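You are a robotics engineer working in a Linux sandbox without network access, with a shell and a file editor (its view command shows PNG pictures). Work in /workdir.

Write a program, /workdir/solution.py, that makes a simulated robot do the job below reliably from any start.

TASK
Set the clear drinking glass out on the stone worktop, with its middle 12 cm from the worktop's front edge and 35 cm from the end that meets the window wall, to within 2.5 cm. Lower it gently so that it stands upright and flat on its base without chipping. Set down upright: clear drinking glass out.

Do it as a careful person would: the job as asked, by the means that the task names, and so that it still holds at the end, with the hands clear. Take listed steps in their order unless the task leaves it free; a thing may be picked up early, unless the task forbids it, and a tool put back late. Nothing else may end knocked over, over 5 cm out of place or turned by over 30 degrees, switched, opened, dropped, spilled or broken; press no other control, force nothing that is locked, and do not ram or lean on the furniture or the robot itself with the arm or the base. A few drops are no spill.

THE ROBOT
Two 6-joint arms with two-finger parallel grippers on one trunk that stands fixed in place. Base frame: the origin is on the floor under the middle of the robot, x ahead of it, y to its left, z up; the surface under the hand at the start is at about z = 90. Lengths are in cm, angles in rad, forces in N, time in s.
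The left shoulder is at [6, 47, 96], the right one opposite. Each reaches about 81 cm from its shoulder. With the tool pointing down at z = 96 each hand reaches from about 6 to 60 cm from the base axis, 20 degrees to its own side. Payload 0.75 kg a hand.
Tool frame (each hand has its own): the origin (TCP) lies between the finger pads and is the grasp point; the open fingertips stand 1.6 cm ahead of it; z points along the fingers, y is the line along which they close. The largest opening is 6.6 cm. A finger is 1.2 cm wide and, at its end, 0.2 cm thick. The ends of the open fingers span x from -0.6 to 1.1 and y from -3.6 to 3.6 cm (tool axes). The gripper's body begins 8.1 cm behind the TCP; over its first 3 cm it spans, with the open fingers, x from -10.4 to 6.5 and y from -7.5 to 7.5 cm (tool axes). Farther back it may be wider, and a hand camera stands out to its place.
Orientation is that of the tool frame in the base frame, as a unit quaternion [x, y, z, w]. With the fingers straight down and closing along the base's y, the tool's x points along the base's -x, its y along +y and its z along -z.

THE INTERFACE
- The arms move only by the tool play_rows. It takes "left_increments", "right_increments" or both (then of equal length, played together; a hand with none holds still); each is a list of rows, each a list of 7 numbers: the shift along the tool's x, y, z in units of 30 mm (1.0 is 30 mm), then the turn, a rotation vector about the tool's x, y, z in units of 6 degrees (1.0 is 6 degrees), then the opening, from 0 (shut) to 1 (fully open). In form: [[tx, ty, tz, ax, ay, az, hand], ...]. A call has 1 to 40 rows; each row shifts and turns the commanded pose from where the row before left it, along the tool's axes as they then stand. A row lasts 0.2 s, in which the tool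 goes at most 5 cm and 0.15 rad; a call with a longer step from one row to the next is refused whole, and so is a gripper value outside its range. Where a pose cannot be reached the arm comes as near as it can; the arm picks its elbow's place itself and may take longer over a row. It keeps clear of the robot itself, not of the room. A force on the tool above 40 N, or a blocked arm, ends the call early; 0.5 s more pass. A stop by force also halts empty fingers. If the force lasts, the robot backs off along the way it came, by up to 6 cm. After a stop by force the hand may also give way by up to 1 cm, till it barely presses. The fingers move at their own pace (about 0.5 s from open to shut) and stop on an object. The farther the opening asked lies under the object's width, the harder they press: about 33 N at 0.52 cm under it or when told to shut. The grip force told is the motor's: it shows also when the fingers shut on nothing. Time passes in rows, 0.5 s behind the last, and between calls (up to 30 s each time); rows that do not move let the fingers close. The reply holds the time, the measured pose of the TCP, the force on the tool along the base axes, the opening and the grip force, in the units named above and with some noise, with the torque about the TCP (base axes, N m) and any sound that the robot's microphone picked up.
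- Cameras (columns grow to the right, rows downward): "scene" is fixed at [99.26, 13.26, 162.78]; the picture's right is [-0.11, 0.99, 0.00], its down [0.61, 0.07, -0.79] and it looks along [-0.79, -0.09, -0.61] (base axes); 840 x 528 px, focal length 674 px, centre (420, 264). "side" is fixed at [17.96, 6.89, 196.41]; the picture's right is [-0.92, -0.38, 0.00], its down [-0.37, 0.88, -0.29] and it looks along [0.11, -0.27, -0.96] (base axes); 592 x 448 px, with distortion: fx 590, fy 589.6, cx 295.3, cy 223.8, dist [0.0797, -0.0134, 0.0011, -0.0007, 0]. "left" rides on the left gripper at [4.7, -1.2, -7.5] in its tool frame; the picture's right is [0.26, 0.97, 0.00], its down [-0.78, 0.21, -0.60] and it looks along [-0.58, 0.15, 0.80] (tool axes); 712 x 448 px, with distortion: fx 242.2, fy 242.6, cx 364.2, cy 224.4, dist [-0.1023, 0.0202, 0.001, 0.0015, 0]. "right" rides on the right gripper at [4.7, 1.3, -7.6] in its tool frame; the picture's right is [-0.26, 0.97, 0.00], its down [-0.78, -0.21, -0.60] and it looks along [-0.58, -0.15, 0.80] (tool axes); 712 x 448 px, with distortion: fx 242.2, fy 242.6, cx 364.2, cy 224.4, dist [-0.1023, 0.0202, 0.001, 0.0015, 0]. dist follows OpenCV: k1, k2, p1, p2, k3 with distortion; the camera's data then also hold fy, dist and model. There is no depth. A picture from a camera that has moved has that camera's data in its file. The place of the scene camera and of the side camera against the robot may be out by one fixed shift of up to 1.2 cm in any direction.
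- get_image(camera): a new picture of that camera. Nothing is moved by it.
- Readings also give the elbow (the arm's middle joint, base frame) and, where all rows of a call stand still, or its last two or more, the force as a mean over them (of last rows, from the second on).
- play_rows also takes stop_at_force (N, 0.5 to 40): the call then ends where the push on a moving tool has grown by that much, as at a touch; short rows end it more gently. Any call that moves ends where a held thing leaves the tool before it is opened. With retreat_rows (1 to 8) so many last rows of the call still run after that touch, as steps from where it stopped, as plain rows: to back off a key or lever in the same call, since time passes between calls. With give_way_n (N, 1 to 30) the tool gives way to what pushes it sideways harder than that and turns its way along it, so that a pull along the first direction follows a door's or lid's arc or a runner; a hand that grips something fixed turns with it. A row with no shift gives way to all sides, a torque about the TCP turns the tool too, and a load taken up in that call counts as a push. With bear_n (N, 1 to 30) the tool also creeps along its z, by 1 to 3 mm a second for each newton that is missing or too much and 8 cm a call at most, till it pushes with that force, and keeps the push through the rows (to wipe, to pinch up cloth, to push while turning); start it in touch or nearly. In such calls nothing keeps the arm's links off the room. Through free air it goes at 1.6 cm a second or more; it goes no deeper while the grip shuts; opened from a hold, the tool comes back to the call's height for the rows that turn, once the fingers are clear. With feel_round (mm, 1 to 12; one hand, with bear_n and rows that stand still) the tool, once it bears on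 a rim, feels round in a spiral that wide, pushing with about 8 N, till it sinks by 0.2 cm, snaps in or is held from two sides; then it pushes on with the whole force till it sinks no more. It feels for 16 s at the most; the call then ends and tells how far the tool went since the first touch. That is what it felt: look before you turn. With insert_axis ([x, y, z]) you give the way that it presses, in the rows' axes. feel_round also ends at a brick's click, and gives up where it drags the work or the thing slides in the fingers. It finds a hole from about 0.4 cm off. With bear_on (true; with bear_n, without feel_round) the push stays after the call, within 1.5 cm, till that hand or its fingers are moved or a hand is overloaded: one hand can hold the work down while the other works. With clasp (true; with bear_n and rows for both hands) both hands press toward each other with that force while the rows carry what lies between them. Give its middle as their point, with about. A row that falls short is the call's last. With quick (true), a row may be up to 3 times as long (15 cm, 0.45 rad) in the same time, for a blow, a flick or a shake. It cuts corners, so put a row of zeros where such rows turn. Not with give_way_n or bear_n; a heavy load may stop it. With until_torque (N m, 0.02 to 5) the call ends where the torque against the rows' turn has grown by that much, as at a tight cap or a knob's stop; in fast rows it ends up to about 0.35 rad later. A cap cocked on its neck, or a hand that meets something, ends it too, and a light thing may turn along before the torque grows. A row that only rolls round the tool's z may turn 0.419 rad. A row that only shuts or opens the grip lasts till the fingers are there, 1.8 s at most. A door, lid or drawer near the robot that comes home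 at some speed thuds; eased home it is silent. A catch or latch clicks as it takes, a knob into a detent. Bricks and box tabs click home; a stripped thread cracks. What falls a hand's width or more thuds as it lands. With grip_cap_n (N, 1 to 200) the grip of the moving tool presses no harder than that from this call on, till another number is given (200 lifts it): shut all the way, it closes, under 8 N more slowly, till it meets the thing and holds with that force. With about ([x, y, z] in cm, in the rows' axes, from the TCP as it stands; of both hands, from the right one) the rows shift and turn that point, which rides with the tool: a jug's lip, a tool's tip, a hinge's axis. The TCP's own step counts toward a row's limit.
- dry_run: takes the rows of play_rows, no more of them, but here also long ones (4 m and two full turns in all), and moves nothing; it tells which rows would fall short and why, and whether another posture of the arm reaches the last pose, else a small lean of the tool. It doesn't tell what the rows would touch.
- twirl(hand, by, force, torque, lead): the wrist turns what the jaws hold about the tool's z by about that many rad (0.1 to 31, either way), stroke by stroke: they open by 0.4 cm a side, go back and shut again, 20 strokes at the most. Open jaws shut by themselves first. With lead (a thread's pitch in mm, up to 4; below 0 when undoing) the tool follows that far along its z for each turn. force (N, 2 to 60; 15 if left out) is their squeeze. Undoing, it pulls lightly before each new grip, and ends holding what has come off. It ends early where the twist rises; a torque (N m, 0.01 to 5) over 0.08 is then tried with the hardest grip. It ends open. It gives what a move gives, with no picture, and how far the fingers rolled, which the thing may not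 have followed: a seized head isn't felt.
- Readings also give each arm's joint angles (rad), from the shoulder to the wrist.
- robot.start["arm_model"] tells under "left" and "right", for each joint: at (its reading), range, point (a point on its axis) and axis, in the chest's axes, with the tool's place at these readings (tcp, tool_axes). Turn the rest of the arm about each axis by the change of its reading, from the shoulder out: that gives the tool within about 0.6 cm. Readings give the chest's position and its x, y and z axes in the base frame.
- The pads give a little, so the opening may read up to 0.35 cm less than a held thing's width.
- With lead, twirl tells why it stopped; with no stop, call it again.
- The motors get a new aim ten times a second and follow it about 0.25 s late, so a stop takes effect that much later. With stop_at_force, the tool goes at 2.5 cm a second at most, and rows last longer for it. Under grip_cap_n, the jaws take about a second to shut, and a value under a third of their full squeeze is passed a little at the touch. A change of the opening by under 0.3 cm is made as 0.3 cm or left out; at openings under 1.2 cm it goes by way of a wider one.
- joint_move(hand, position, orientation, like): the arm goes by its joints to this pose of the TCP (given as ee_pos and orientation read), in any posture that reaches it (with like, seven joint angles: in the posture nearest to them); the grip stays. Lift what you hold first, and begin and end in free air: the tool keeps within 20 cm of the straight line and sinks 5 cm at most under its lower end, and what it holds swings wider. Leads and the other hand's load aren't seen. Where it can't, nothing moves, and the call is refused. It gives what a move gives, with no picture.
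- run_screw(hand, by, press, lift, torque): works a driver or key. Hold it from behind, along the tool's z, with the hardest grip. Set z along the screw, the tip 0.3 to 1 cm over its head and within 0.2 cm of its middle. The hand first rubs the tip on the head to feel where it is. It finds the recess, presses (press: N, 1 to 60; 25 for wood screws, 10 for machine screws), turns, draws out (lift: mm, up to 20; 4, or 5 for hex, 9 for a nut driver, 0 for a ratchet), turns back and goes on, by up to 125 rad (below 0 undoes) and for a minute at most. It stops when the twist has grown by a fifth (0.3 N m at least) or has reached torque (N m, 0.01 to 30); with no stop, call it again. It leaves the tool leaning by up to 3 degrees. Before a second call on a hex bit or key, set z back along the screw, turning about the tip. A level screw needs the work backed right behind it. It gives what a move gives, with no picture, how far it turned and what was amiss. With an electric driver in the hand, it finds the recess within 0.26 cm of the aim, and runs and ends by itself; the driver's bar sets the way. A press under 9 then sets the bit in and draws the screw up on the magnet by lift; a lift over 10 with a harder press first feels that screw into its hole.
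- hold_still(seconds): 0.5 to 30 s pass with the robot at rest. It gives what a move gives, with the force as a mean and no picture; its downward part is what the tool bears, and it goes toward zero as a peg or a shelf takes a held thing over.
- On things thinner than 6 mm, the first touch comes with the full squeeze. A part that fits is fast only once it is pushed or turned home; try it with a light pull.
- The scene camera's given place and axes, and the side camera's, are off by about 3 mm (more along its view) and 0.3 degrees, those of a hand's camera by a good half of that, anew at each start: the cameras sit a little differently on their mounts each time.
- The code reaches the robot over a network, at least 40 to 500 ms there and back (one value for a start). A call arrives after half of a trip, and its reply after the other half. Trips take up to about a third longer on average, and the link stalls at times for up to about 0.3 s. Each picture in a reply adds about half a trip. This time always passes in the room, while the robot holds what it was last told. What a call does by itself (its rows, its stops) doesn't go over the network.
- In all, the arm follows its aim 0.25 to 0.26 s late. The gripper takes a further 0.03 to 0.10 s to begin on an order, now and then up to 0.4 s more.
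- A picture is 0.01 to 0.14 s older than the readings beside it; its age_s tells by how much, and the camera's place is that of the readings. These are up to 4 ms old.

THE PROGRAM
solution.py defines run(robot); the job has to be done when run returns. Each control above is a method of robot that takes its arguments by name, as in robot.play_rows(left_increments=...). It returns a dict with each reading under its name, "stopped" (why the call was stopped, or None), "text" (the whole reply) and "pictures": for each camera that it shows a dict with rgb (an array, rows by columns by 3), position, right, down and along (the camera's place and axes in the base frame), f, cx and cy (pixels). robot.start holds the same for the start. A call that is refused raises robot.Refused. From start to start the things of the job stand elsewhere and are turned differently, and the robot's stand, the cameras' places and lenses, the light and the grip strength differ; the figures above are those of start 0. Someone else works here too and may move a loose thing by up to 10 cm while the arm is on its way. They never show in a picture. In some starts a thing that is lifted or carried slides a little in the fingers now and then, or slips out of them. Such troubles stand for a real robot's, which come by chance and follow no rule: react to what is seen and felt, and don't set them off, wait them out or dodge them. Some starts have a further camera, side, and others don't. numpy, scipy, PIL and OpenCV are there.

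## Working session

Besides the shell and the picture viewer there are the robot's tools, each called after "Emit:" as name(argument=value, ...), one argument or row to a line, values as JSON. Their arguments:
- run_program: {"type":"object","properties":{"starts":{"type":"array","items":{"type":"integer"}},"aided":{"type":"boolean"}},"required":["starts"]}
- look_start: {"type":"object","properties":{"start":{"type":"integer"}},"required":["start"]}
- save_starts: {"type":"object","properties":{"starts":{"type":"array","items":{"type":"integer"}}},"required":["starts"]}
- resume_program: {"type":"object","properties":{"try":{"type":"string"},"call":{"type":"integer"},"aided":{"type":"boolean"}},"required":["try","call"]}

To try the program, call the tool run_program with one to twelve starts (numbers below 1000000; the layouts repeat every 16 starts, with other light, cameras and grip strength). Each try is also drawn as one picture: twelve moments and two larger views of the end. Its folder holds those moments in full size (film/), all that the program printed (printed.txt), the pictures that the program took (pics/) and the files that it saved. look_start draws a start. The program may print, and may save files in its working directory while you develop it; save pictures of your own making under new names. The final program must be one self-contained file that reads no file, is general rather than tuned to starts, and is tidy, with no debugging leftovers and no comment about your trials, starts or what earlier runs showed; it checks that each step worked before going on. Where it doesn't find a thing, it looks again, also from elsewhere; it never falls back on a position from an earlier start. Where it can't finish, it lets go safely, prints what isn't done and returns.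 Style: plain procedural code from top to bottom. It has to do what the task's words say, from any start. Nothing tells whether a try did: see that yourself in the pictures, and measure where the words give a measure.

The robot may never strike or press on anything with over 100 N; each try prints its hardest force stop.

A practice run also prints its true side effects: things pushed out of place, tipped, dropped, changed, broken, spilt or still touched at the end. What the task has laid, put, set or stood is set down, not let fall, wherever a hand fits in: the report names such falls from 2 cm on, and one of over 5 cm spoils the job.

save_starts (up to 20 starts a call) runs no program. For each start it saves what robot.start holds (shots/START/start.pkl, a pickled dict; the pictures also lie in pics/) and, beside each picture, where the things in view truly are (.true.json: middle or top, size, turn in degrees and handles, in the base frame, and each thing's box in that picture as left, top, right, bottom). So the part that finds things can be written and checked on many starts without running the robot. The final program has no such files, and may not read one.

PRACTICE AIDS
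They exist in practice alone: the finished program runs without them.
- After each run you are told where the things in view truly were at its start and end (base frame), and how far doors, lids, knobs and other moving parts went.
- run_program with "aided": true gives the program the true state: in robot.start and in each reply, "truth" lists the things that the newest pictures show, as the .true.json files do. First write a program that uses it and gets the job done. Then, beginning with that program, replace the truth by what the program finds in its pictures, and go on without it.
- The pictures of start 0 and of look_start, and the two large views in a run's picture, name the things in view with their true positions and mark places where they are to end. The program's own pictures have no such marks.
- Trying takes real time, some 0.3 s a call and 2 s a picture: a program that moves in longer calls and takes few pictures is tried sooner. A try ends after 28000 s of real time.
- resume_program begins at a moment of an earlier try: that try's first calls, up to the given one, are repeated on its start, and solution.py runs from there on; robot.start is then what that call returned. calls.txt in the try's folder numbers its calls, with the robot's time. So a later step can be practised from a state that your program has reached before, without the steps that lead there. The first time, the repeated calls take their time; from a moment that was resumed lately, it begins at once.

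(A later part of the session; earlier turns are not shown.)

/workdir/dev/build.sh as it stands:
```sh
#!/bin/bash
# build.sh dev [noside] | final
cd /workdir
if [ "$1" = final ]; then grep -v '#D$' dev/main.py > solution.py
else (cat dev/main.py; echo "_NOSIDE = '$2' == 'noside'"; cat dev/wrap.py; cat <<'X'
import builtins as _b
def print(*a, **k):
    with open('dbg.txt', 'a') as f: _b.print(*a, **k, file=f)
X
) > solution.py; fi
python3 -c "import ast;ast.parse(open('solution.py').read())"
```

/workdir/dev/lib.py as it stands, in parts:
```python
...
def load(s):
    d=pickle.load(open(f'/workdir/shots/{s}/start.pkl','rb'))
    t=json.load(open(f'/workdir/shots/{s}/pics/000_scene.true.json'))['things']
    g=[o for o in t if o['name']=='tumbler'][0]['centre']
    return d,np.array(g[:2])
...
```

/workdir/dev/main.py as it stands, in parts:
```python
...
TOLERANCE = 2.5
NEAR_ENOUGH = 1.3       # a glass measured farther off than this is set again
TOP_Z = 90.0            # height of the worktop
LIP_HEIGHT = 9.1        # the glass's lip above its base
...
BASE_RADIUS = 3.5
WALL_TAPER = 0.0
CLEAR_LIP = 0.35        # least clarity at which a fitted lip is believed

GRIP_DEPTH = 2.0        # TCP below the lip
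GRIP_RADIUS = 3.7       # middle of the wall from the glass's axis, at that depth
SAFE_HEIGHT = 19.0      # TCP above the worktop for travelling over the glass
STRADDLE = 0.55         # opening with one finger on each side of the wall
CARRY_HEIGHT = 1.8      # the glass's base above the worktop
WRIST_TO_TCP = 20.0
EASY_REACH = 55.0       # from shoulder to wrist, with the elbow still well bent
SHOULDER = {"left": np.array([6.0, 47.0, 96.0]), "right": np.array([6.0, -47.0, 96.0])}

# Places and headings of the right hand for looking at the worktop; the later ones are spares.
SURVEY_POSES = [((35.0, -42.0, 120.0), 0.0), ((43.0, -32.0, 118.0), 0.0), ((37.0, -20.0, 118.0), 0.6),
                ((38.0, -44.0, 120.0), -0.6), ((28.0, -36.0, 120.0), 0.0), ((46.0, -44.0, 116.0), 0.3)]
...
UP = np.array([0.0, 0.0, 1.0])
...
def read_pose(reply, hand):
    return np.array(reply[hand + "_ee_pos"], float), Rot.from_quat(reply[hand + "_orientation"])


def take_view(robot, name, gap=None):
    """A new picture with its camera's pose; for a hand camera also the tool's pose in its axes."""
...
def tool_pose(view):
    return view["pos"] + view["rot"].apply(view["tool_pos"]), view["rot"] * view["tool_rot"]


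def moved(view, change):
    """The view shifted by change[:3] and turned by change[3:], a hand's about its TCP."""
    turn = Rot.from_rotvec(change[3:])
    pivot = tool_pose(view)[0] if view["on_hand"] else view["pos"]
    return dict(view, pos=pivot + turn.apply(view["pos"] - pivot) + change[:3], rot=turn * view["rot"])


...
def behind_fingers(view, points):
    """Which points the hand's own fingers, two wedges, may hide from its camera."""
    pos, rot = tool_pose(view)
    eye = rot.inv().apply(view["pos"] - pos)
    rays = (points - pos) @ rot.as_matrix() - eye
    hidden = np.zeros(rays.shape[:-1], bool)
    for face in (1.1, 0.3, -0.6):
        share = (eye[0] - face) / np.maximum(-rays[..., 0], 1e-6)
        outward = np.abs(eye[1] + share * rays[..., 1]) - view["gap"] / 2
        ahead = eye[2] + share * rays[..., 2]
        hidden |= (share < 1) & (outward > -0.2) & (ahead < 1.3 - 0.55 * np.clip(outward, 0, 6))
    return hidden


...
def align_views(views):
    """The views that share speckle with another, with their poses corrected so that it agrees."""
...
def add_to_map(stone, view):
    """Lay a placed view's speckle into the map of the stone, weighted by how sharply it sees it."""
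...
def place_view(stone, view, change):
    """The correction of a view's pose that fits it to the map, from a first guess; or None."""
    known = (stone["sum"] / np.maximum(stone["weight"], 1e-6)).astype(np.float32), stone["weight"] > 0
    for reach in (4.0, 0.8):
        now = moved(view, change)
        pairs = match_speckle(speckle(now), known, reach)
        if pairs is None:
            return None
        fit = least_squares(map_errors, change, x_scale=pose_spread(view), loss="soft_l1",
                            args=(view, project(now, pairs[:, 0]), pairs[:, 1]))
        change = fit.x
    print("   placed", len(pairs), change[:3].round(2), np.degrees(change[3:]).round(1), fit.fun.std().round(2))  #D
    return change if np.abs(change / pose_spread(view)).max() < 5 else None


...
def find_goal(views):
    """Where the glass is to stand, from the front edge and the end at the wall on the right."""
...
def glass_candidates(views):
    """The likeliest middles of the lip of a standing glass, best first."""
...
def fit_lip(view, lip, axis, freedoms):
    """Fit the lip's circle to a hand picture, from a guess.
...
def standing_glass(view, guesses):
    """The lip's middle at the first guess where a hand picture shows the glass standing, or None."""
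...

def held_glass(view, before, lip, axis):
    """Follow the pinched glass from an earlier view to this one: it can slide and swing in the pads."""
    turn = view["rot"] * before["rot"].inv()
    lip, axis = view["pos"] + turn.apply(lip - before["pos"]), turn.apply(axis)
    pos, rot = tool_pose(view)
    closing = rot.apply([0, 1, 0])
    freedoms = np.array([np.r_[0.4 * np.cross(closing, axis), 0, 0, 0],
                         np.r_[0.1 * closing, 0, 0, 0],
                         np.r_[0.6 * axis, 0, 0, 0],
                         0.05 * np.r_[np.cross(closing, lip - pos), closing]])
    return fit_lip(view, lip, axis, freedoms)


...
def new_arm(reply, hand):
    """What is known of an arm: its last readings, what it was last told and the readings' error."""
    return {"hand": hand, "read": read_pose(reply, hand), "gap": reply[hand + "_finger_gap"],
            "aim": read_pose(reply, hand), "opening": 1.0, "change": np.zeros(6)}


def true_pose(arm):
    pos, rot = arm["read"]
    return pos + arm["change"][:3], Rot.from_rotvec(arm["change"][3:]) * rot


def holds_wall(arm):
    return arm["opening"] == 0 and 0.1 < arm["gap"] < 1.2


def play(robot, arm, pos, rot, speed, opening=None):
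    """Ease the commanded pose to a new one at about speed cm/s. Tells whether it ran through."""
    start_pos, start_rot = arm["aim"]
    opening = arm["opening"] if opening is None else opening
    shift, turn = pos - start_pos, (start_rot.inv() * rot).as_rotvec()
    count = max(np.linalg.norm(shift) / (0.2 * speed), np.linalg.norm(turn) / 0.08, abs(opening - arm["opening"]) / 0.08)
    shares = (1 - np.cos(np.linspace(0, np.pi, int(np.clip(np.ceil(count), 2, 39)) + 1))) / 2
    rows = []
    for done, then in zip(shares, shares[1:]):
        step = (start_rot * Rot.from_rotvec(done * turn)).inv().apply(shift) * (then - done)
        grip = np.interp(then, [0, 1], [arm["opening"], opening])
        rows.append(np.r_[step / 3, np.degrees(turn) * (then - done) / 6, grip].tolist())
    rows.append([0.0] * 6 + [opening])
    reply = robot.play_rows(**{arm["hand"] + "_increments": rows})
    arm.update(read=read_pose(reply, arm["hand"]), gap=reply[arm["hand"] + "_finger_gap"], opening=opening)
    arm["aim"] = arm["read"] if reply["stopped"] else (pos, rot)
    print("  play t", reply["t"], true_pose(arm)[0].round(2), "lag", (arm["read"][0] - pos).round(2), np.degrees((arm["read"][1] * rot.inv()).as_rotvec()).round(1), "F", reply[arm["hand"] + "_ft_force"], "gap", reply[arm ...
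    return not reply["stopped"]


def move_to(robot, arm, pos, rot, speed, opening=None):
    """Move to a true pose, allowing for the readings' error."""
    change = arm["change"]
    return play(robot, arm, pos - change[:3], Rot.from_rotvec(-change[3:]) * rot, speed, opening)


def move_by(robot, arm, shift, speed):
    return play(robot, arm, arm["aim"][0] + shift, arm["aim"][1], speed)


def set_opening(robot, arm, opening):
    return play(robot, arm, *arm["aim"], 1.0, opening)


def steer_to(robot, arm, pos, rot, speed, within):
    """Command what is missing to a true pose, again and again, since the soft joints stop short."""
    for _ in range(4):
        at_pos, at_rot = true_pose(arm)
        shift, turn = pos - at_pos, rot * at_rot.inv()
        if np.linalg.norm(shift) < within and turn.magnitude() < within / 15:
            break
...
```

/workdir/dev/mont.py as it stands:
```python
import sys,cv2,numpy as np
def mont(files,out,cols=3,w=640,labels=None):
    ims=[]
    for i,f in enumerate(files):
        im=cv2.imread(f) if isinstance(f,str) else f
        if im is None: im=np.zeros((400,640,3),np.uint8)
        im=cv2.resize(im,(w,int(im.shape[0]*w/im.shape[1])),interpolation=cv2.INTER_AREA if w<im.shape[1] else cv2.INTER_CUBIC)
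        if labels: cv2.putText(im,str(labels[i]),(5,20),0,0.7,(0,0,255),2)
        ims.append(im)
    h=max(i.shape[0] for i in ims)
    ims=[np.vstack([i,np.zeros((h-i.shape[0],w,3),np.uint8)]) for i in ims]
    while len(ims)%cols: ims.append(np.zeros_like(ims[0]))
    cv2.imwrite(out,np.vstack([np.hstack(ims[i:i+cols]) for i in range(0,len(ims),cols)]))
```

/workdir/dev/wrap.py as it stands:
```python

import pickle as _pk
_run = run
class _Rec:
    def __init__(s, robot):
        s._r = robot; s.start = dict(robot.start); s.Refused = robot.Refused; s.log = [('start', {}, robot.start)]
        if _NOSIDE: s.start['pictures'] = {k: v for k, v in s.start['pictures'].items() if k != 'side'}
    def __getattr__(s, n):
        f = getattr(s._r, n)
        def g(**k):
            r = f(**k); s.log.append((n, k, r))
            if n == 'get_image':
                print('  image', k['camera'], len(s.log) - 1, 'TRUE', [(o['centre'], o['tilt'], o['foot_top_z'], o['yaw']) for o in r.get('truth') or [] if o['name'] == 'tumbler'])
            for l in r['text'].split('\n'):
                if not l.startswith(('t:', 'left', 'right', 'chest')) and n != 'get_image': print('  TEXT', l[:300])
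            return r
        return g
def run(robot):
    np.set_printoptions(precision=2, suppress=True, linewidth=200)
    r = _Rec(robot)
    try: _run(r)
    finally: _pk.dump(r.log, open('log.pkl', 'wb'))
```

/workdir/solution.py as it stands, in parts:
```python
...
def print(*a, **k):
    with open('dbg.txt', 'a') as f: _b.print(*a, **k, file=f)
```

```bash
cd /workdir; python3 - <<'E'
s=open('dev/main.py').read()
a=s.index("WALL_TAPER = 0.0"); b=s.index("SHOULDER = {")
s=s[:a]+'''CLEAR_LIP = 0.35        # least clarity at which a fitted lip is believed

GRIP_RADIUS = 3.6       # TCP from the glass's axis while it pinches the wall
GRIP_ROLL = 0.0
STRADDLE = 0.5          # opening with one finger on each side of the wall
CARRY_HEIGHT = 1.7      # the carried glass's base above the worktop
SAFE_HEIGHT = 17.0      # TCP above the worktop for passing over the glass
WRIST_TO_TCP = 20.0
EASY_REACH = 56.5       # from shoulder to wrist, with the elbow still well bent
FAR = 64.0              # a glass farther from the shoulder allows only a shallow pinch
'''+s[b:]
s=s.replace("for reach in (4.0, 0.8):","for reach in (5.0, 0.8):")
a=s.index("def play(")
s=s[:a]+'''def play(robot, arm, pos, rot, speed, opening=None):
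    """Ease the commanded pose to a new one at about speed cm/s. Tells whether it ran through."""
    hand, (start_pos, start_rot) = arm["hand"], arm["aim"]
    opening = arm["opening"] if opening is None else opening
    shift, turn = pos - start_pos, (start_rot.inv() * rot).as_rotvec()
    count = max(np.linalg.norm(shift) / (0.2 * speed), np.linalg.norm(turn) / 0.08,
                abs(opening - arm["opening"]) / 0.06)
    shares = (1 - np.cos(np.linspace(0, np.pi, int(np.clip(np.ceil(count), 3, 39)) + 1))) / 2
    rows = []
    for done, then in zip(shares, shares[1:]):
        step = (start_rot * Rot.from_rotvec(done * turn)).inv().apply(shift) * (then - done)
        grip = np.interp(then, [0, 1], [arm["opening"], opening])
        rows.append(np.r_[step / 3, np.degrees(turn) * (then - done) / 6, grip].tolist())
    rows.append([0.0] * 6 + [opening])
    reply = robot.play_rows(**{hand + "_increments": rows})
    through = not reply["stopped"] and "out of reach" not in reply["text"]
    arm.update(read=read_pose(reply, hand), gap=reply[hand + "_finger_gap"], opening=opening)
    arm["aim"] = (pos, rot) if through else arm["read"]
    print("  play", hand, reply["t"], true_pose(arm)[0].round(2), "lag", (arm["read"][0] - pos).round(2), np.degrees((arm["read"][1] * rot.inv()).as_rotvec()).round(1), "F %.0f" % np.linalg.norm(reply[hand + "_ft_force"]), "gap", arm["gap"], reply[hand + "_gripper_force"], reply["stopped"])  #D
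    return through


def move_to(robot, arm, pos, rot, speed, opening=None):
    """Command a true pose, allowing for the readings' error."""
    change = arm["change"]
    return play(robot, arm, pos - change[:3], Rot.from_rotvec(-change[3:]) * rot, speed, opening)


def steer_to(robot, arm, pos, rot, speed):
    """Command just what is missing to a true pose, which allows for the soft joints' lag too."""
    at_pos, at_rot = true_pose(arm)
    return play(robot, arm, arm["aim"][0] + pos - at_pos, rot * at_rot.inv() * arm["aim"][1], speed)


def set_opening(robot, arm, opening):
    return play(robot, arm, *arm["aim"], 1.0, opening)


def bearing(hand, point):
    """Level distance and heading of a point from a shoulder."""
    x, y = point[:2] - SHOULDER[hand][:2]
    return np.hypot(x, y), np.arctan2(y, x)


def level(heading):
    return np.array([np.cos(heading), np.sin(heading), 0.0])


def pointing(heading, pitch, roll=0.0):
    """The tool pointing down, pitched outward along a heading, and closing across it."""
    return Rot.from_euler("ZYX", [heading, -pitch, roll]) * Rot.from_quat([0, 1, 0, 0])


def raised(hand, pos, rot, height):
    """A pose swung up about the shoulder: it needs no more reach, and only one joint moves."""
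    distance, heading = bearing(hand, pos)
    swing = Rot.from_rotvec(np.cross(level(heading), UP) * height / distance)
    return SHOULDER[hand] + swing.apply(pos - SHOULDER[hand]), swing * rot


def raise_to(robot, arm, z, speed):
    """Swing the hand up till the TCP is at least about this high. Tells whether it is."""
    for _ in range(4):
        missing = z - true_pose(arm)[0][2]
        if missing < 0.3:
            break
        play(robot, arm, *raised(arm["hand"], *arm["aim"], missing), speed)
    return z - true_pose(arm)[0][2] < 0.7


def travel(robot, arm, pos, rot, opening):
    """Go to a pose high over the worktop; a move that was stopped is tried once more, slowly."""
    return any(move_to(robot, arm, pos, rot, speed, opening) for speed in (14.0, 6.0))


def park(robot, arm):
    """Take a hand that is above the glass's height out of the way, to ahead of its shoulder."""
    pos = SHOULDER[arm["hand"]] * [1, 0.88, 1] + [30, 0, 20]
    if np.linalg.norm(true_pose(arm)[0] - pos) > 4:
        travel(robot, arm, pos, pointing(0.0, 0.2), 1.0)


def look(robot, arm, stone):
    """A new hand picture placed on the map, which also renews the readings' error; or None."""
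    for _ in range(2):
        view = take_view(robot, arm["hand"], arm["gap"])
        arm["read"] = tool_pose(view)
        change = place_view(stone, view, arm["change"])
        if change is not None:
            arm["change"] = change
            return moved(view, change)
    return None


# ---------------------------------------------------------------- the steps

def fixed_views(robot):
    return [take_view(robot, name) for name in robot.start["pictures"] if name not in SHOULDER]


def survey(robot, arm):
    """Look the worktop over till its edges are found. Gives the goal and the placed views."""
    views = []
    for number, (pos, heading) in enumerate(SURVEY_POSES):
        travel(robot, arm, np.array(pos), pointing(heading, 0.0), 1.0)
        if number == 0:
            views += fixed_views(robot)
        views.append(take_view(robot, arm["hand"], arm["gap"]))
        if number >= 2:
            placed = align_views(views)
            goal = find_goal(placed)
            if goal is not None:
                return goal, placed
    return None, []


def choose_arm(robot, arms, point):
    """The arm to work at a point, the right one where it can; the other is taken out of its way."""
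    distance = {hand: bearing(hand, point)[0] for hand in arms}
    hand, other = ("left", "right") if distance["right"] > max(FAR, distance["left"]) else ("right", "left")
    if abs(true_pose(arms[other])[0][1]) < 35:
        park(robot, arms[other])
    return arms[hand]


def look_at(robot, arms, stone, point):
    """A placed hand picture of a point's surroundings, from a safe height; or None."""
    arm = choose_arm(robot, arms, point)
    distance, heading = bearing(arm["hand"], point)
    heading = np.clip(heading, *((0.1, 1.3) if arm["hand"] == "right" else (-1.3, -0.1)))
    pos = SHOULDER[arm["hand"]] + np.clip(distance - 6, 28, 50) * level(heading) + 18 * UP
    travel(robot, arm, pos, pointing(heading, 0.35), 1.0)
    return look(robot, arm, stone)


def find_glass(robot, arms, stone, views):
    """The middle of the standing glass's lip, from these views or else from new ones; or None."""
    views = [view for view in views if view is not None]
    if views and views[-1]["on_hand"]:
        lip = standing_glass(views[-1], glass_candidates(views))
        if lip is not None:
            return lip
    for view in fixed_views(robot):
        change = place_view(stone, view, np.zeros(6))
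        views.append(view if change is None else moved(view, change))
    for point in glass_candidates(views) + [np.array([45.0, y]) for y in (-10.0, -35.0, 5.0, 25.0)]:
        view = look_at(robot, arms, stone, point)
        if view is not None:
            add_to_map(stone, view)
            lip = standing_glass(view, glass_candidates([view]))
            if lip is not None:
                return lip
    return None


def approach_poses(hand, lip):
    """A high hover, a low hover and the pose that pinches the wall on the robot's inner side.

    The tool is pitched outward as far as the reach needs. The more it is, the shallower is the
    pinch, so that the inner finger's knuckle stays off the lip.
    """
    side = 1 if hand == "right" else -1
    distance, heading = bearing(hand, lip)
    heading += side * np.arcsin(GRIP_RADIUS / distance)
    pitches = np.radians(np.arange(15, 43))
    reach = np.hypot(distance - WRIST_TO_TCP * np.sin(pitches),
                     lip[2] - 1.5 - SHOULDER[hand][2] + WRIST_TO_TCP * np.cos(pitches))
    pitch = pitches[np.argmax(reach <= max(EASY_REACH, reach[-1]))]
    depth = np.interp(pitch, pitches[[0, -1]], [2.0, 0.5])
    pos = lip - depth * UP + side * GRIP_RADIUS * level(heading + np.pi / 2) + 0.4 * level(heading)
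    rot = pointing(heading, pitch, side * GRIP_ROLL)
    high = pos + (depth + 9.5) * UP - 4.0 * level(heading)
    print("   pitch", np.degrees(pitch).round(), "grip at", pos)  #D
    return [(high, rot), raised(hand, pos, rot, depth + 3.5), (pos, rot)]


def straddle(robot, arm, stone, lip):
    """Bring one finger into the glass and one outside it, looking at it anew at each height.

    Gives the lip's middle, or None where the glass is no longer there or the hand didn't arrive.
    """
    for stage, allowed in enumerate((2.5, 1.0, 0.7)):
        pos, rot = approach_poses(arm["hand"], lip)[stage]
        if stage == 0:
            through = travel(robot, arm, pos, rot, STRADDLE)
        elif stage == 1:
            through = move_to(robot, arm, pos, rot, 6.0)
        else:
            through = steer_to(robot, arm, pos, rot, 4.0)
        view = look(robot, arm, stone)
        seen = None if view is None else standing_glass(view, [lip])
        if not through or seen is None or np.linalg.norm((seen - lip)[:2]) > allowed:
            return None
        if stage == 0:
            add_to_map(stone, view)
        lip = seen
    missing = approach_poses(arm["hand"], lip)[2][0] - true_pose(arm)[0]
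    print("   missing", missing)  #D
    closing = rot.apply([0, 1, 0])
    if np.linalg.norm(missing) > 1.5:
        return None
    if abs(missing @ closing) > 0.15 or missing[2] < -0.3:
        aim_pos, aim_rot = raised(arm["hand"], *arm["aim"], min(missing[2], 0))
        play(robot, arm, aim_pos + (missing @ closing) * closing, aim_rot, 2.0)
    return lip


def pinch(robot, arm, stone, lip):
    """Shut the fingers on the wall. Gives how the glass, still standing, sits in them; or None."""
    set_opening(robot, arm, 0.0)
    view = look(robot, arm, stone)
    if view is None or not holds_wall(arm):
        return None
    seen, _, clarity = fit_lip(view, lip, UP, np.eye(3, 6) * [[0.3], [0.3], [0.05]])
    return {"view": view, "lip": seen if clarity > CLEAR_LIP else lip}


def watch(robot, arm, stone, hold):
    """Look at the held glass. Gives its lip's middle, its axis and how far it has slid."""
    view = look(robot, arm, stone)
    (first_pos, first_rot), (pos, rot) = tool_pose(hold["view"]), true_pose(arm)
    turn = rot * first_rot.inv()
    lip, axis = pos + turn.apply(hold["lip"] - first_pos), turn.apply(UP)
    if view is not None:
        seen, seen_axis, clarity = held_glass(view, lip, axis)
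        if clarity > CLEAR_LIP:
            print("   slid %.2f" % ((lip - seen) @ axis), "rigid tilt", np.degrees(axis[:2]).round(1), "clearance %.2f" % clearance(hold, seen, seen_axis), "rigid %.2f" % clearance(hold, lip, axis))  #D
            return seen, seen_axis, (lip - seen) @ axis
    return lip, axis, 0.0


def clearance(hold, lip, axis):
    """Height of the lowest point of the glass's base above the worktop."""
    return lip[2] - hold["lip"][2] + LIP_HEIGHT * (1 - axis[2]) - BASE_RADIUS * np.hypot(axis[0], axis[1])


def steer_glass(robot, arm, lip, axis, target, speed):
    """Take the held glass's lip to a target and set the glass upright on the way."""
    swing = bearing(arm["hand"], target)[1] - bearing(arm["hand"], lip)[1]
    turn = Rot.from_rotvec(swing * UP) * Rot.from_rotvec(np.cross(axis, UP))
    pos, rot = true_pose(arm)
    return steer_to(robot, arm, target + turn.apply(pos - lip), turn * rot, speed)


def carry(robot, arm, stone, hold, place):
    """Lift the glass a little and carry it to over a place, ending early if the hold gets poor."""
    if not raise_to(robot, arm, true_pose(arm)[0][2] + CARRY_HEIGHT, 3.0):
        return
    for _ in range(8):
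        lip, axis, slid = watch(robot, arm, stone, hold)
        way = place - lip[:2]
        length = np.linalg.norm(way)
        if not holds_wall(arm) or slid > 1.2 or length < 0.7:
            return
        legs = np.ceil(length / 13)
        target = np.r_[lip[:2] + way / legs, hold["lip"][2] + CARRY_HEIGHT]
        steer_glass(robot, arm, lip, axis, target, np.clip(length / 1.5, 1.0, 6.0))


def set_down(robot, arm, stone, hold):
    """Lower the glass in small, slow steps till the worktop bears it. Tells whether it does."""
    lip, axis, _ = watch(robot, arm, stone, hold)
    if lip[2] - hold["lip"][2] > 0.9:
        steer_glass(robot, arm, lip, axis, np.r_[lip[:2], hold["lip"][2] + 0.9], 1.0)
    last_z, stalls = np.inf, 0
    for _ in range(16):
        lip, axis, _ = watch(robot, arm, stone, hold)
        left, z = clearance(hold, lip, axis), true_pose(arm)[0][2]
        stalls = stalls + 1 if last_z - z < 0.08 else 0
        print("   down: left %.2f z %.2f stalls %d" % (left, z, stalls))  #D
        if stalls >= (1 if left < 0.2 else 4):
            return True
        last_z = z
        play(robot, arm, arm["aim"][0] - np.clip(left, 0.3, 0.8) * UP, arm["aim"][1], 0.6)
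    return False


def withdraw(robot, arm):
    """Open slowly and draw the fingers up out of the glass."""
    if arm["opening"] < STRADDLE:
        set_opening(robot, arm, STRADDLE)
    return raise_to(robot, arm, TOP_Z + SAFE_HEIGHT, 6.0)


def run(robot):
    arms = {hand: new_arm(robot.start, hand) for hand in SHOULDER}
    for arm in arms.values():
        if abs(arm["read"][0][1]) < 35:
            raise_to(robot, arm, TOP_Z + SAFE_HEIGHT, 6.0)
    arm = choose_arm(robot, arms, np.array(SURVEY_POSES[0][0]))
    goal, views = survey(robot, arm)
    if goal is None:
        print("Not done: the worktop's front edge and its end at the wall were not found.")
        return
    print("goal", goal)  #D
    stone = {"sum": 0.0, "weight": 0.0}
    for view in views:
        add_to_map(stone, view)

    lip = find_glass(robot, arms, stone, views)
    for _ in range(8):
        if lip is None or np.linalg.norm(lip[:2] - goal) < NEAR_ENOUGH:
            break
        arm = choose_arm(robot, arms, lip)
        # The left hand cannot reach the goal: it sets the glass down midway between the arms.
        place = goal if arm["hand"] == "right" else np.array([goal[0] - 3.0, 0.0])
        print("ROUND", arm["hand"], lip)  #D
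        lip = straddle(robot, arm, stone, lip)
        hold = None if lip is None else pinch(robot, arm, stone, lip)
        if hold is not None:
            carry(robot, arm, stone, hold, place)
            EXPERIMENT(robot, arm, stone, hold)  #D
            if holds_wall(arm):
                set_down(robot, arm, stone, hold)
        if not withdraw(robot, arm):
            print("Not done: the hand could not be drawn clear of the glass.")
            return
        if hold is not None:
            park(robot, arm)
        lip = find_glass(robot, arms, stone, [look(robot, arm, stone)])

    if lip is None:
        print("Not done: no upright glass was found on the worktop.")
        return
    off = np.linalg.norm(lip[:2] - goal)
    print(f"{'Done' if off < TOLERANCE - 0.5 else 'Not done'}: the glass stands upright, {off:.1f} cm from its place.")
DBG = []  #D
def EXPERIMENT(*a): pass  #D
'''
a=s.index("def held_glass"); b=s.index("    pos, rot = tool_pose(view)\n    closing")
s=s[:a]+'''def held_glass(view, lip, axis):
    """Fit the pinched glass from a guess: it can slide and swing only in the plane of the pads."""
'''+s[b:]
open('dev/main.py','w').write(s)
E
dev/build.sh dev; cat >> solution.py <<'E'
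def EXPERIMENT(robot,arm,stone,hold):
    p,R=arm['aim']; h=bearing(arm['hand'],p)[1]; R0=tool_pose(hold['view'])[1]
    for a,b in [(0,0),(3,0),(6,0),(-3,0),(-6,0),(0,3),(0,6),(0,-3),(0,-6),(4,4),(-4,-4),(0,0)]:
        play(robot,arm,p+[0,0,1],Rot.from_rotvec(np.radians(a*level(h)+b*level(h+np.pi/2)))*R,2)
        watch(robot,arm,stone,hold)
        t=[o for o in robot.log[-1][2]['truth'] if o['name']=='tumbler'][0]
        print('EXP',*true_pose(arm)[1].inv().apply(UP),*R0.inv().apply(UP),t['tilt'])
E
```

```text
(no output)
```

Emit:
run_program(
  starts=[9,26],
  aided=true,
)

```text
start 9: the program ran to its end; ended at 78 s after 64 calls; force stops 0; side effects: none; picture: runs/008_start9/film.png
truly, at the start (base frame, cm): tumbler middle [48.5, -2.1, 94.6], turned 165.0 degrees; front worktop top [43.5, 30.0, 90.0], turned -90.0 degrees; oven temperature dial middle [28.7, 51.5, 80.6], turned to 0.0 degrees (shut 0.0, open 260.0); front right knob middle [62.7, 56.5, 91.6], turned to 0.0 degrees (shut 0.0, open 160.0); back right knob middle [62.7, 64.5, 91.6], turned to 0.0 degrees (shut 0.0, open 160.0); golden pancake middle [79.9, 55.9, 96.0]; front left knob middle [62.7, 80.5, 91.6], turned to 0.0 degrees (shut 0.0, open 160.0); small dark pancake middle [64.2, -32.8, 92.9]
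truly, at the end (base frame, cm): tumbler middle [42.8, -35.2, 94.6], turned 139.0 degrees; front worktop top [43.5, 30.0, 90.0], turned -90.0 degrees; oven temperature dial middle [28.7, 51.5, 80.6], turned to 0.0 degrees (shut 0.0, open 260.0); front right knob middle [62.7, 56.5, 91.6], turned to 0.0 degrees (shut 0.0, open 160.0); back right knob middle [62.7, 64.5, 91.6], turned to 0.0 degrees (shut 0.0, open 160.0); small dark pancake middle [64.2, -32.8, 92.9]; strawberry middle [67.0, -53.7, 93.3], turned -157.0 degrees; strawberry middle [67.7, -50.6, 93.0], turned -86.0 degrees; strawberry middle [69.2, -48.5, 93.7], turned -30.0 degrees; golden pancake middle [79.9, 55.9, 96.0]; strawberry middle [70.7, -51.9, 95.6], turned -73.0 degrees; front left knob middle [62.7, 80.5, 91.6], turned to 0.0 degrees (shut 0.0, open 160.0); cooling rack middle [70.0, -32.5, 90.8], turned -88.0 degrees; bowl of strawberries middle [70.0, -53.0, 93.4], turned -90.0 degrees; strawberry middle [70.3, -53.4, 92.3], turned 139.0 degrees; strawberry middle [71.2, -56.0, 95.4], turned 96.0 degrees
truly, parts that move: oven temperature dial turns from 0 (shut) to 260 (open) degrees: 0 at the start, 0 to 0 on the way, 0 at the end; front right knob turns from 0 (shut) to 160 (open) degrees: 0 at the start, 0 to 0 on the way, 0 at the end; back right knob turns from 0 (shut) to 160 (open) degrees: 0 at the start, 0 to 0 on the way, 0 at the end; front left knob turns from 0 (shut) to 160 (open) degrees: 0 at the start, 0 to 0 on the way, 0 at the end; top kitchen unit drawer slides from 0 (shut) to 475 (open) mm: 0 at the start, 0 to 0 on the way, 0 at the end; back left knob turns from 0 (shut) to 160 (open) degrees: 0 at the start, 0 to 0 on the way, 0 at the end

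start 26: the program ran to its end; ended at 112 s after 65 calls; force stops 0; side effects: none; picture: runs/008_start26/film.png
truly, at the start (base frame, cm): tumbler middle [34.7, -5.1, 94.6], turned 116.0 degrees; front worktop top [43.5, 35.0, 90.0], turned -90.0 degrees; butter pat middle [63.3, -8.1, 93.2]; butter dish middle [63.5, -9.5, 92.8], turned -90.0 degrees; butter pat middle [63.8, -11.0, 93.2]; small dark pancake middle [64.2, -27.8, 92.9]; top kitchen unit drawer middle [54.7, 15.8, 77.8], slid to 0.0 (shut 0.0, open 47.5)
truly, at the end (base frame, cm): tumbler middle [42.6, -29.9, 94.6], turned 85.0 degrees; front worktop top [43.5, 35.0, 90.0], turned -90.0 degrees; oven temperature dial middle [28.7, 56.5, 80.6], turned to 0.0 degrees (shut 0.0, open 260.0); strawberry middle [67.0, -48.7, 93.3], turned -157.0 degrees; small dark pancake middle [64.2, -27.8, 92.9]; strawberry middle [67.8, -45.6, 93.0], turned -86.0 degrees; strawberry middle [69.2, -43.5, 93.7], turned -30.0 degrees; strawberry middle [70.7, -46.9, 95.6], turned -73.0 degrees; front right knob middle [62.7, 61.5, 91.6], turned to 0.0 degrees (shut 0.0, open 160.0); bowl of strawberries middle [70.0, -48.0, 93.4], turned -90.0 degrees; strawberry middle [71.2, -51.0, 95.4], turned 96.0 degrees; strawberry middle [70.0, -51.4, 93.2], turned 153.0 degrees; strawberry middle [70.3, -48.4, 92.3], turned 139.0 degrees; strawberry middle [72.0, -44.9, 93.0], turned -78.0 degrees; cooling rack middle [70.0, -27.5, 90.8], turned -88.0 degrees
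truly, parts that move: top kitchen unit drawer slides from 0 (shut) to 475 (open) mm: 0 at the start, 0 to 0 on the way, 0 at the end; oven temperature dial turns from 0 (shut) to 260 (open) degrees: 0 at the start, 0 to 0 on the way, 0 at the end; front right knob turns from 0 (shut) to 160 (open) degrees: 0 at the start, 0 to 0 on the way, 0 at the end; back right knob turns from 0 (shut) to 160 (open) degrees: 0 at the start, 0 to 0 on the way, 0 at the end; second kitchen unit drawer slides from 0 (shut) to 475 (open) mm: 0 at the start, 0 to 0 on the way, 0 at the end
```

```bash
cd /workdir/dev; cat > brief.py <<'E'
import sys,re,glob
f=glob.glob(f'/workdir/runs/{sys.argv[1]}/dbg.txt')[0]
out=[];
for l in open(f):
    l=re.sub(r'\s+',' ',l.strip()).replace('[ ','[').replace(' ]',']').replace(', ',' ')
    if l.startswith('play'): out.append('\n'+re.sub(r'(lag \[.*?\]) \[.*?\]',r'\1',l[5:]).replace(' None','').replace('right','R').replace('left','L'))
    elif l.startswith('image'): out.append(' |#'+l.split(' ',2)[2].replace('TRUE ','').replace('[(','').replace(')]',''))
    elif l.startswith('placed'): out.append(' n'+l.split()[1])
    elif l.startswith('lip'): out.append(' '+re.sub(r' seen.*','',l).replace(' [0. 0.]','').replace('clarity ','c'))
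    elif l.startswith('links'): pass
    else: out.append(' '+l)
L=''.join(out).split('\n')
a,b=(int(sys.argv[2]),int(sys.argv[3])) if len(sys.argv)>2 else (0,999)
print('\n'.join([l for l in L if 'EXP' not in l][a:b]))
E
python3 brief.py 008_start9 3 99; cat > exp.py <<'E'
import sys,numpy as np,glob
for f in sorted(glob.glob(f'/workdir/runs/{sys.argv[1]}/dbg.txt')):
    D=np.array([[float(x) for x in l.split()[1:]] for l in open(f) if l.startswith('EXP')])
    for D in D.reshape(-1,12,7):
        u0=D[0,3:6]; e1=np.array([0,1.,0]); e2=np.cross(u0,e1); best=[]
        for a in np.arange(-8,8,.1):
            for b in np.arange(-8,8,.1):
                ax=u0+np.radians(a)*e1+np.radians(b)*e2; ax/=np.linalg.norm(ax)
                best.append((np.std(np.degrees(np.arccos(np.clip(D[:,:3]@ax,-1,1)))-D[:,6],mean=0),a,b,np.degrees(ax[1])))
        print(f,'rms, dy, dpitch, axis_y in tool',np.round(min(best),2))
E
python3 exp.py '008*'
```

```text
R 6.2 [36.98 -20.21 118.07] lag [-0.02 -0.21 0.07] F 16 gap 6.61 0.0 |#8 [48.5 -2.1 94.6] 0 [90.0 99.2] 165.0 edge [0. 30.6 0.51 0.06 98. 0.08] edge [90. -69.9 0.54 0.1 25.05 0.06] goal [42.6 -34.9] cand [48.45 -2.1] 2.07 cand [24.6 -17.4] 0.1 cand [61.65 -22.8] 0.09 lip [48.38 -2.21 99.29] c0.51 ROUND right [48.38 -2.21 99.29] pitch 26.0 grip at [45.88 0.42 97.9]
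R 13.4 [43.28 -2.94 108.87] lag [-0.03 -0.29 0.08] F 20 gap 3.42 0.1 |#10 [48.5 -2.1 94.6] 0 [90.0 99.2] 165.0 n118 lip [48.32 -2.2 99.29] c0.81 pitch 26.0 grip at [45.82 0.43 97.9]
R 16.1 [45.74 0.08 103.03] lag [0.14 -0.08 0.25] F 10 gap 3.42 0.1 |#12 [48.5 -2.1 94.6] 0 [90.0 99.2] 165.0 n119 lip [48.38 -2.16 99.23] c0.77 pitch 26.0 grip at [45.88 0.47 97.85]
R 18.6 [45.97 0.46 97.64] lag [0.11 -0.18 -0.02] F 24 gap 3.42 0.0 |#14 [48.5 -2.1 94.6] 0 [90.0 99.2] 165.0 n88 lip [48.39 -2.17 99.17] c0.39 pitch 26.0 grip at [45.89 0.45 97.79] missing [0.03 0.08 0.13]
R 22.4 [45.83 0.6 97.5] lag [-0.02 -0.03 -0.24] F 5 gap 0.52 19.7 |#16 [48.6 -2.0 94.6] 1 [90.0 99.3] 168.0 n117 lip [48.1 -2.07 99.18] c0.24
R 24.1 [45.78 0.52 97.52] lag [0. -0.02 -1.92] F 21 gap 0.52 18.5
R 25.5 [45.75 0.49 97.6] lag [0.04 0.03 -3.47] F 13 gap 0.52 19.0
R 26.9 [45.71 0.45 99.2] lag [0.09 0.11 -3.41] F 10 gap 0.52 18.5 |#20 [48.7 -2.1 96.4] 2 [91.6 101.1] 169.0 n126 lip [48.45 -2.17 100.92] [-1.3 -1.5] c0.34
R 29.8 [44.03 -10. 100.49] lag [0.02 0.23 -2.1] F 23 gap 0.52 18.7 |#22 [46.6 -12.8 97.7] 2 [92.9 102.4] 162.0 n156 lip [46.18 -13.03 102.2] [0.3 -0.2] c0.31
R 32.8 [42.65 -20.56 99.89] lag [0.03 0.26 -1.39] F 17 gap 0.49 18.9 |#24 [44.6 -23.7 97.1] 2 [92.3 101.9] 152.0 n163 lip [44.57 -23.48 101.08] [-1.3 -0.8] c0.16
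R 35.9 [41.66 -31.29 99.66] lag [-0. 0.18 -0.94] F 15 gap 0.49 19.1 |#26 [42.8 -34.8 96.8] 2 [92.0 101.6] 139.0 n178 lip [42.53 -34.71 102.34] [1.5 0.5] c0.19
R 62.0 [41.43 -31.16 98.84] lag [-0.1 0.03 0.19] F 3 gap 0.49 18.4 |#53 [42.7 -35.0 96.2] 4 [91.3 101.1] 140.0 n203 lip [43.27 -34.53 101.2] [1.3 0.4] c0.30 down: left 1.35 z 98.84 stalls 0
R 64.6 [41.4 -31.26 98.09] lag [-0.14 -0.01 0.2] F 5 gap 0.49 18.3 |#55 [42.7 -35.0 95.4] 4 [90.5 100.3] 140.0 n219 lip [42.98 -34.69 100.57] [1.7 0.6] c0.26 down: left 0.56 z 98.03 stalls 0
R 66.8 [41.49 -31.24 97.57] lag [-0.06 0.02 0.25] F 5 gap 0.49 18.1 |#57 [42.8 -35.0 94.9] 4 [90.0 99.8] 140.0 n192 lip [43.11 -34.66 100.] [1.7 0.6] c0.27 down: left 0.03 z 97.52 stalls 0
R 68.6 [41.47 -31.23 97.48] lag [-0.07 0.04 0.46] F 14 gap 0.49 18.8 |#59 [42.7 -35.0 94.8] 4 [89.9 99.7] 140.0 n190 lip [43.07 -34.66 99.94] [1.5 0.5] c0.28 down: left -0.05 z 97.44 stalls 1
R 72.0 [41.44 -31.33 97.37] lag [-0.08 -0.03 0.32] F 4 gap 3.25 0.0
R 74.5 [40.22 -32.02 105.78] lag [0.04 -0.12 -0.77] F 8 gap 3.25 0.0
R 75.9 [39.91 -32.13 106.97] lag [0.06 -0.08 -0.79] F 7 gap 3.25 0.0
R 78.4 [35.71 -41.4 115.99] lag [-0.29 -0.04 -0.01] F 16 gap 6.5 0.1 |#64 [42.8 -35.2 94.6] 0 [90.0 99.2] 139.0 n185 cand [42.9 -35.25] 0.34 cand [56.7 -34.5] 0.05 lip [42.65 -35.3 99.34] c0.53 Done: the glass stands upright 0.4 cm from its place.
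/workdir/runs/008_start26/dbg.txt rms, dy, dpitch, axis_y in tool [ 0.13 -4.8   2.4  -5.29]
/workdir/runs/008_start9/dbg.txt rms, dy, dpitch, axis_y in tool [0.44 2.9  1.   2.96]
```

```bash
cd /workdir/dev; python3 brief.py 008_start26 8 22; python3 -c "
import pickle,glob
from mont import *
ims=[]
for r,k in (('008_start9',(14,16,26)),('008_start26',(17,19,27))):
    L=pickle.load(open(f'../runs/{r}/log.pkl','rb'))
    for i in k:
        while L[i][0]!='get_image': i+=1
        ims.append(list(L[i][2]['pictures'].values())[0]['rgb'][20:340,110:510,::-1].copy()); print(i)
mont(ims,'m1.png',w=520)
"
```

```text
R 39.7 [31.45 -3.08 96.97] lag [0.05 -0.06 0.27] F 5 gap 0.49 5.8 |#17 [34.7 -5.1 94.6] 0 [90.0 99.2] 116.0 n104 lip [34.19 -5.04 99.23] c0.76
R 41.9 [31.42 -3.03 96.89] lag [0.02 -0.08 -1.42] F 10 gap 0.49 5.4
R 43.5 [31.43 -3.02 98.] lag [0.09 0.03 -2.02] F 22 gap 0.49 5.8
R 45.0 [31.39 -3.09 98.47] lag [0.07 0. -2.16] F 18 gap 0.49 5.0 |#21 [34.5 -5.1 95.8] 7 [90.8 100.9] 114.0 n84 lip [34.1 -5.48 100.81] [-3.2 -6.2] c0.50 slid 0.04 rigid tilt [-0.5 -1.6] clearance 1.23 rigid 1.53
R 48.8 [35.75 -14.85 99.37] lag [0.01 0.18 -1.37] F 13 gap 0.49 5.3 |#23 [38.4 -17.9 96.6] 5 [91.6 101.7] 100.0 n99 lip [38.3 -17.84 101.42] [1.5 1.2] c0.49 slid 0.26 rigid tilt [3. 2.8] clearance 2.08 rigid 2.21
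R 52.7 [40.81 -26.85 99.1] lag [0.02 0.02 -1.12] F 18 gap 0.49 5.3 |#25 [42.3 -30.2 96.4] 5 [91.4 101.5] 83.0 n154 lip [41.56 -30.64 101.91] [0.7 0.2] c0.29
R 85.9 [40.82 -26.93 98.32] lag [-0.03 0.07 0.44] F 4 gap 0.49 5.4 |#52 [42.4 -30.1 95.6] 6 [90.5 100.6] 83.0 n175 lip [41.29 -30.65 101.12] [-0.5 -0.6] c0.25 down: left 1.38 z 98.31 stalls 0
R 88.9 [40.81 -26.86 97.54] lag [0.02 0.1 0.46] F 7 gap 0.45 5.2 |#54 [42.4 -30.0 94.8] 5 [89.9 99.8] 84.0 n150 lip [41.24 -30.65 100.39] [0.4 -0.2] c0.25 down: left 0.57 z 97.52 stalls 0
R 91.6 [40.81 -26.84 97.12] lag [0.03 0.12 0.64] F 6 gap 0.45 4.8 |#56 [42.5 -30.0 94.7] 1 [90.0 99.4] 86.0 n138 lip [41.92 -30.2 99.77] [-1.6 -1.4] c0.26 down: left 0.18 z 97.15 stalls 0
R 93.8 [40.8 -26.74 96.93] lag [0.01 0.2 0.73] F 12 gap 0.49 5.5 |#58 [42.6 -30.0 94.6] 0 [90.0 99.2] 86.0 n141 lip [42.25 -29.9 99.3] [-2.1 -1.7] c0.32 down: left -0.01 z 96.97 stalls 0
R 96.2 [40.82 -26.73 96.88] lag [0.05 0.23 0.98] F 12 gap 0.49 6.1 |#60 [42.6 -29.9 94.6] 0 [90.0 99.2] 85.0 n140 lip [42.1 -30.02 99.45] [-1.9 -1.6] c0.30 down: left -0.07 z 96.93 stalls 1
R 104.4 [40.79 -26.8 96.25] lag [-0. 0.14 0.34] F 7 gap 3.22 0.0
R 107.2 [39.55 -27.54 105.48] lag [-0.03 0.09 -1.05] F 5 gap 3.22 0.0
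R 108.8 [39.21 -27.77 107.03] lag [0.02 0.08 -1.01] F 8 gap 3.22 0.0
14
16
26
17
21
27
```

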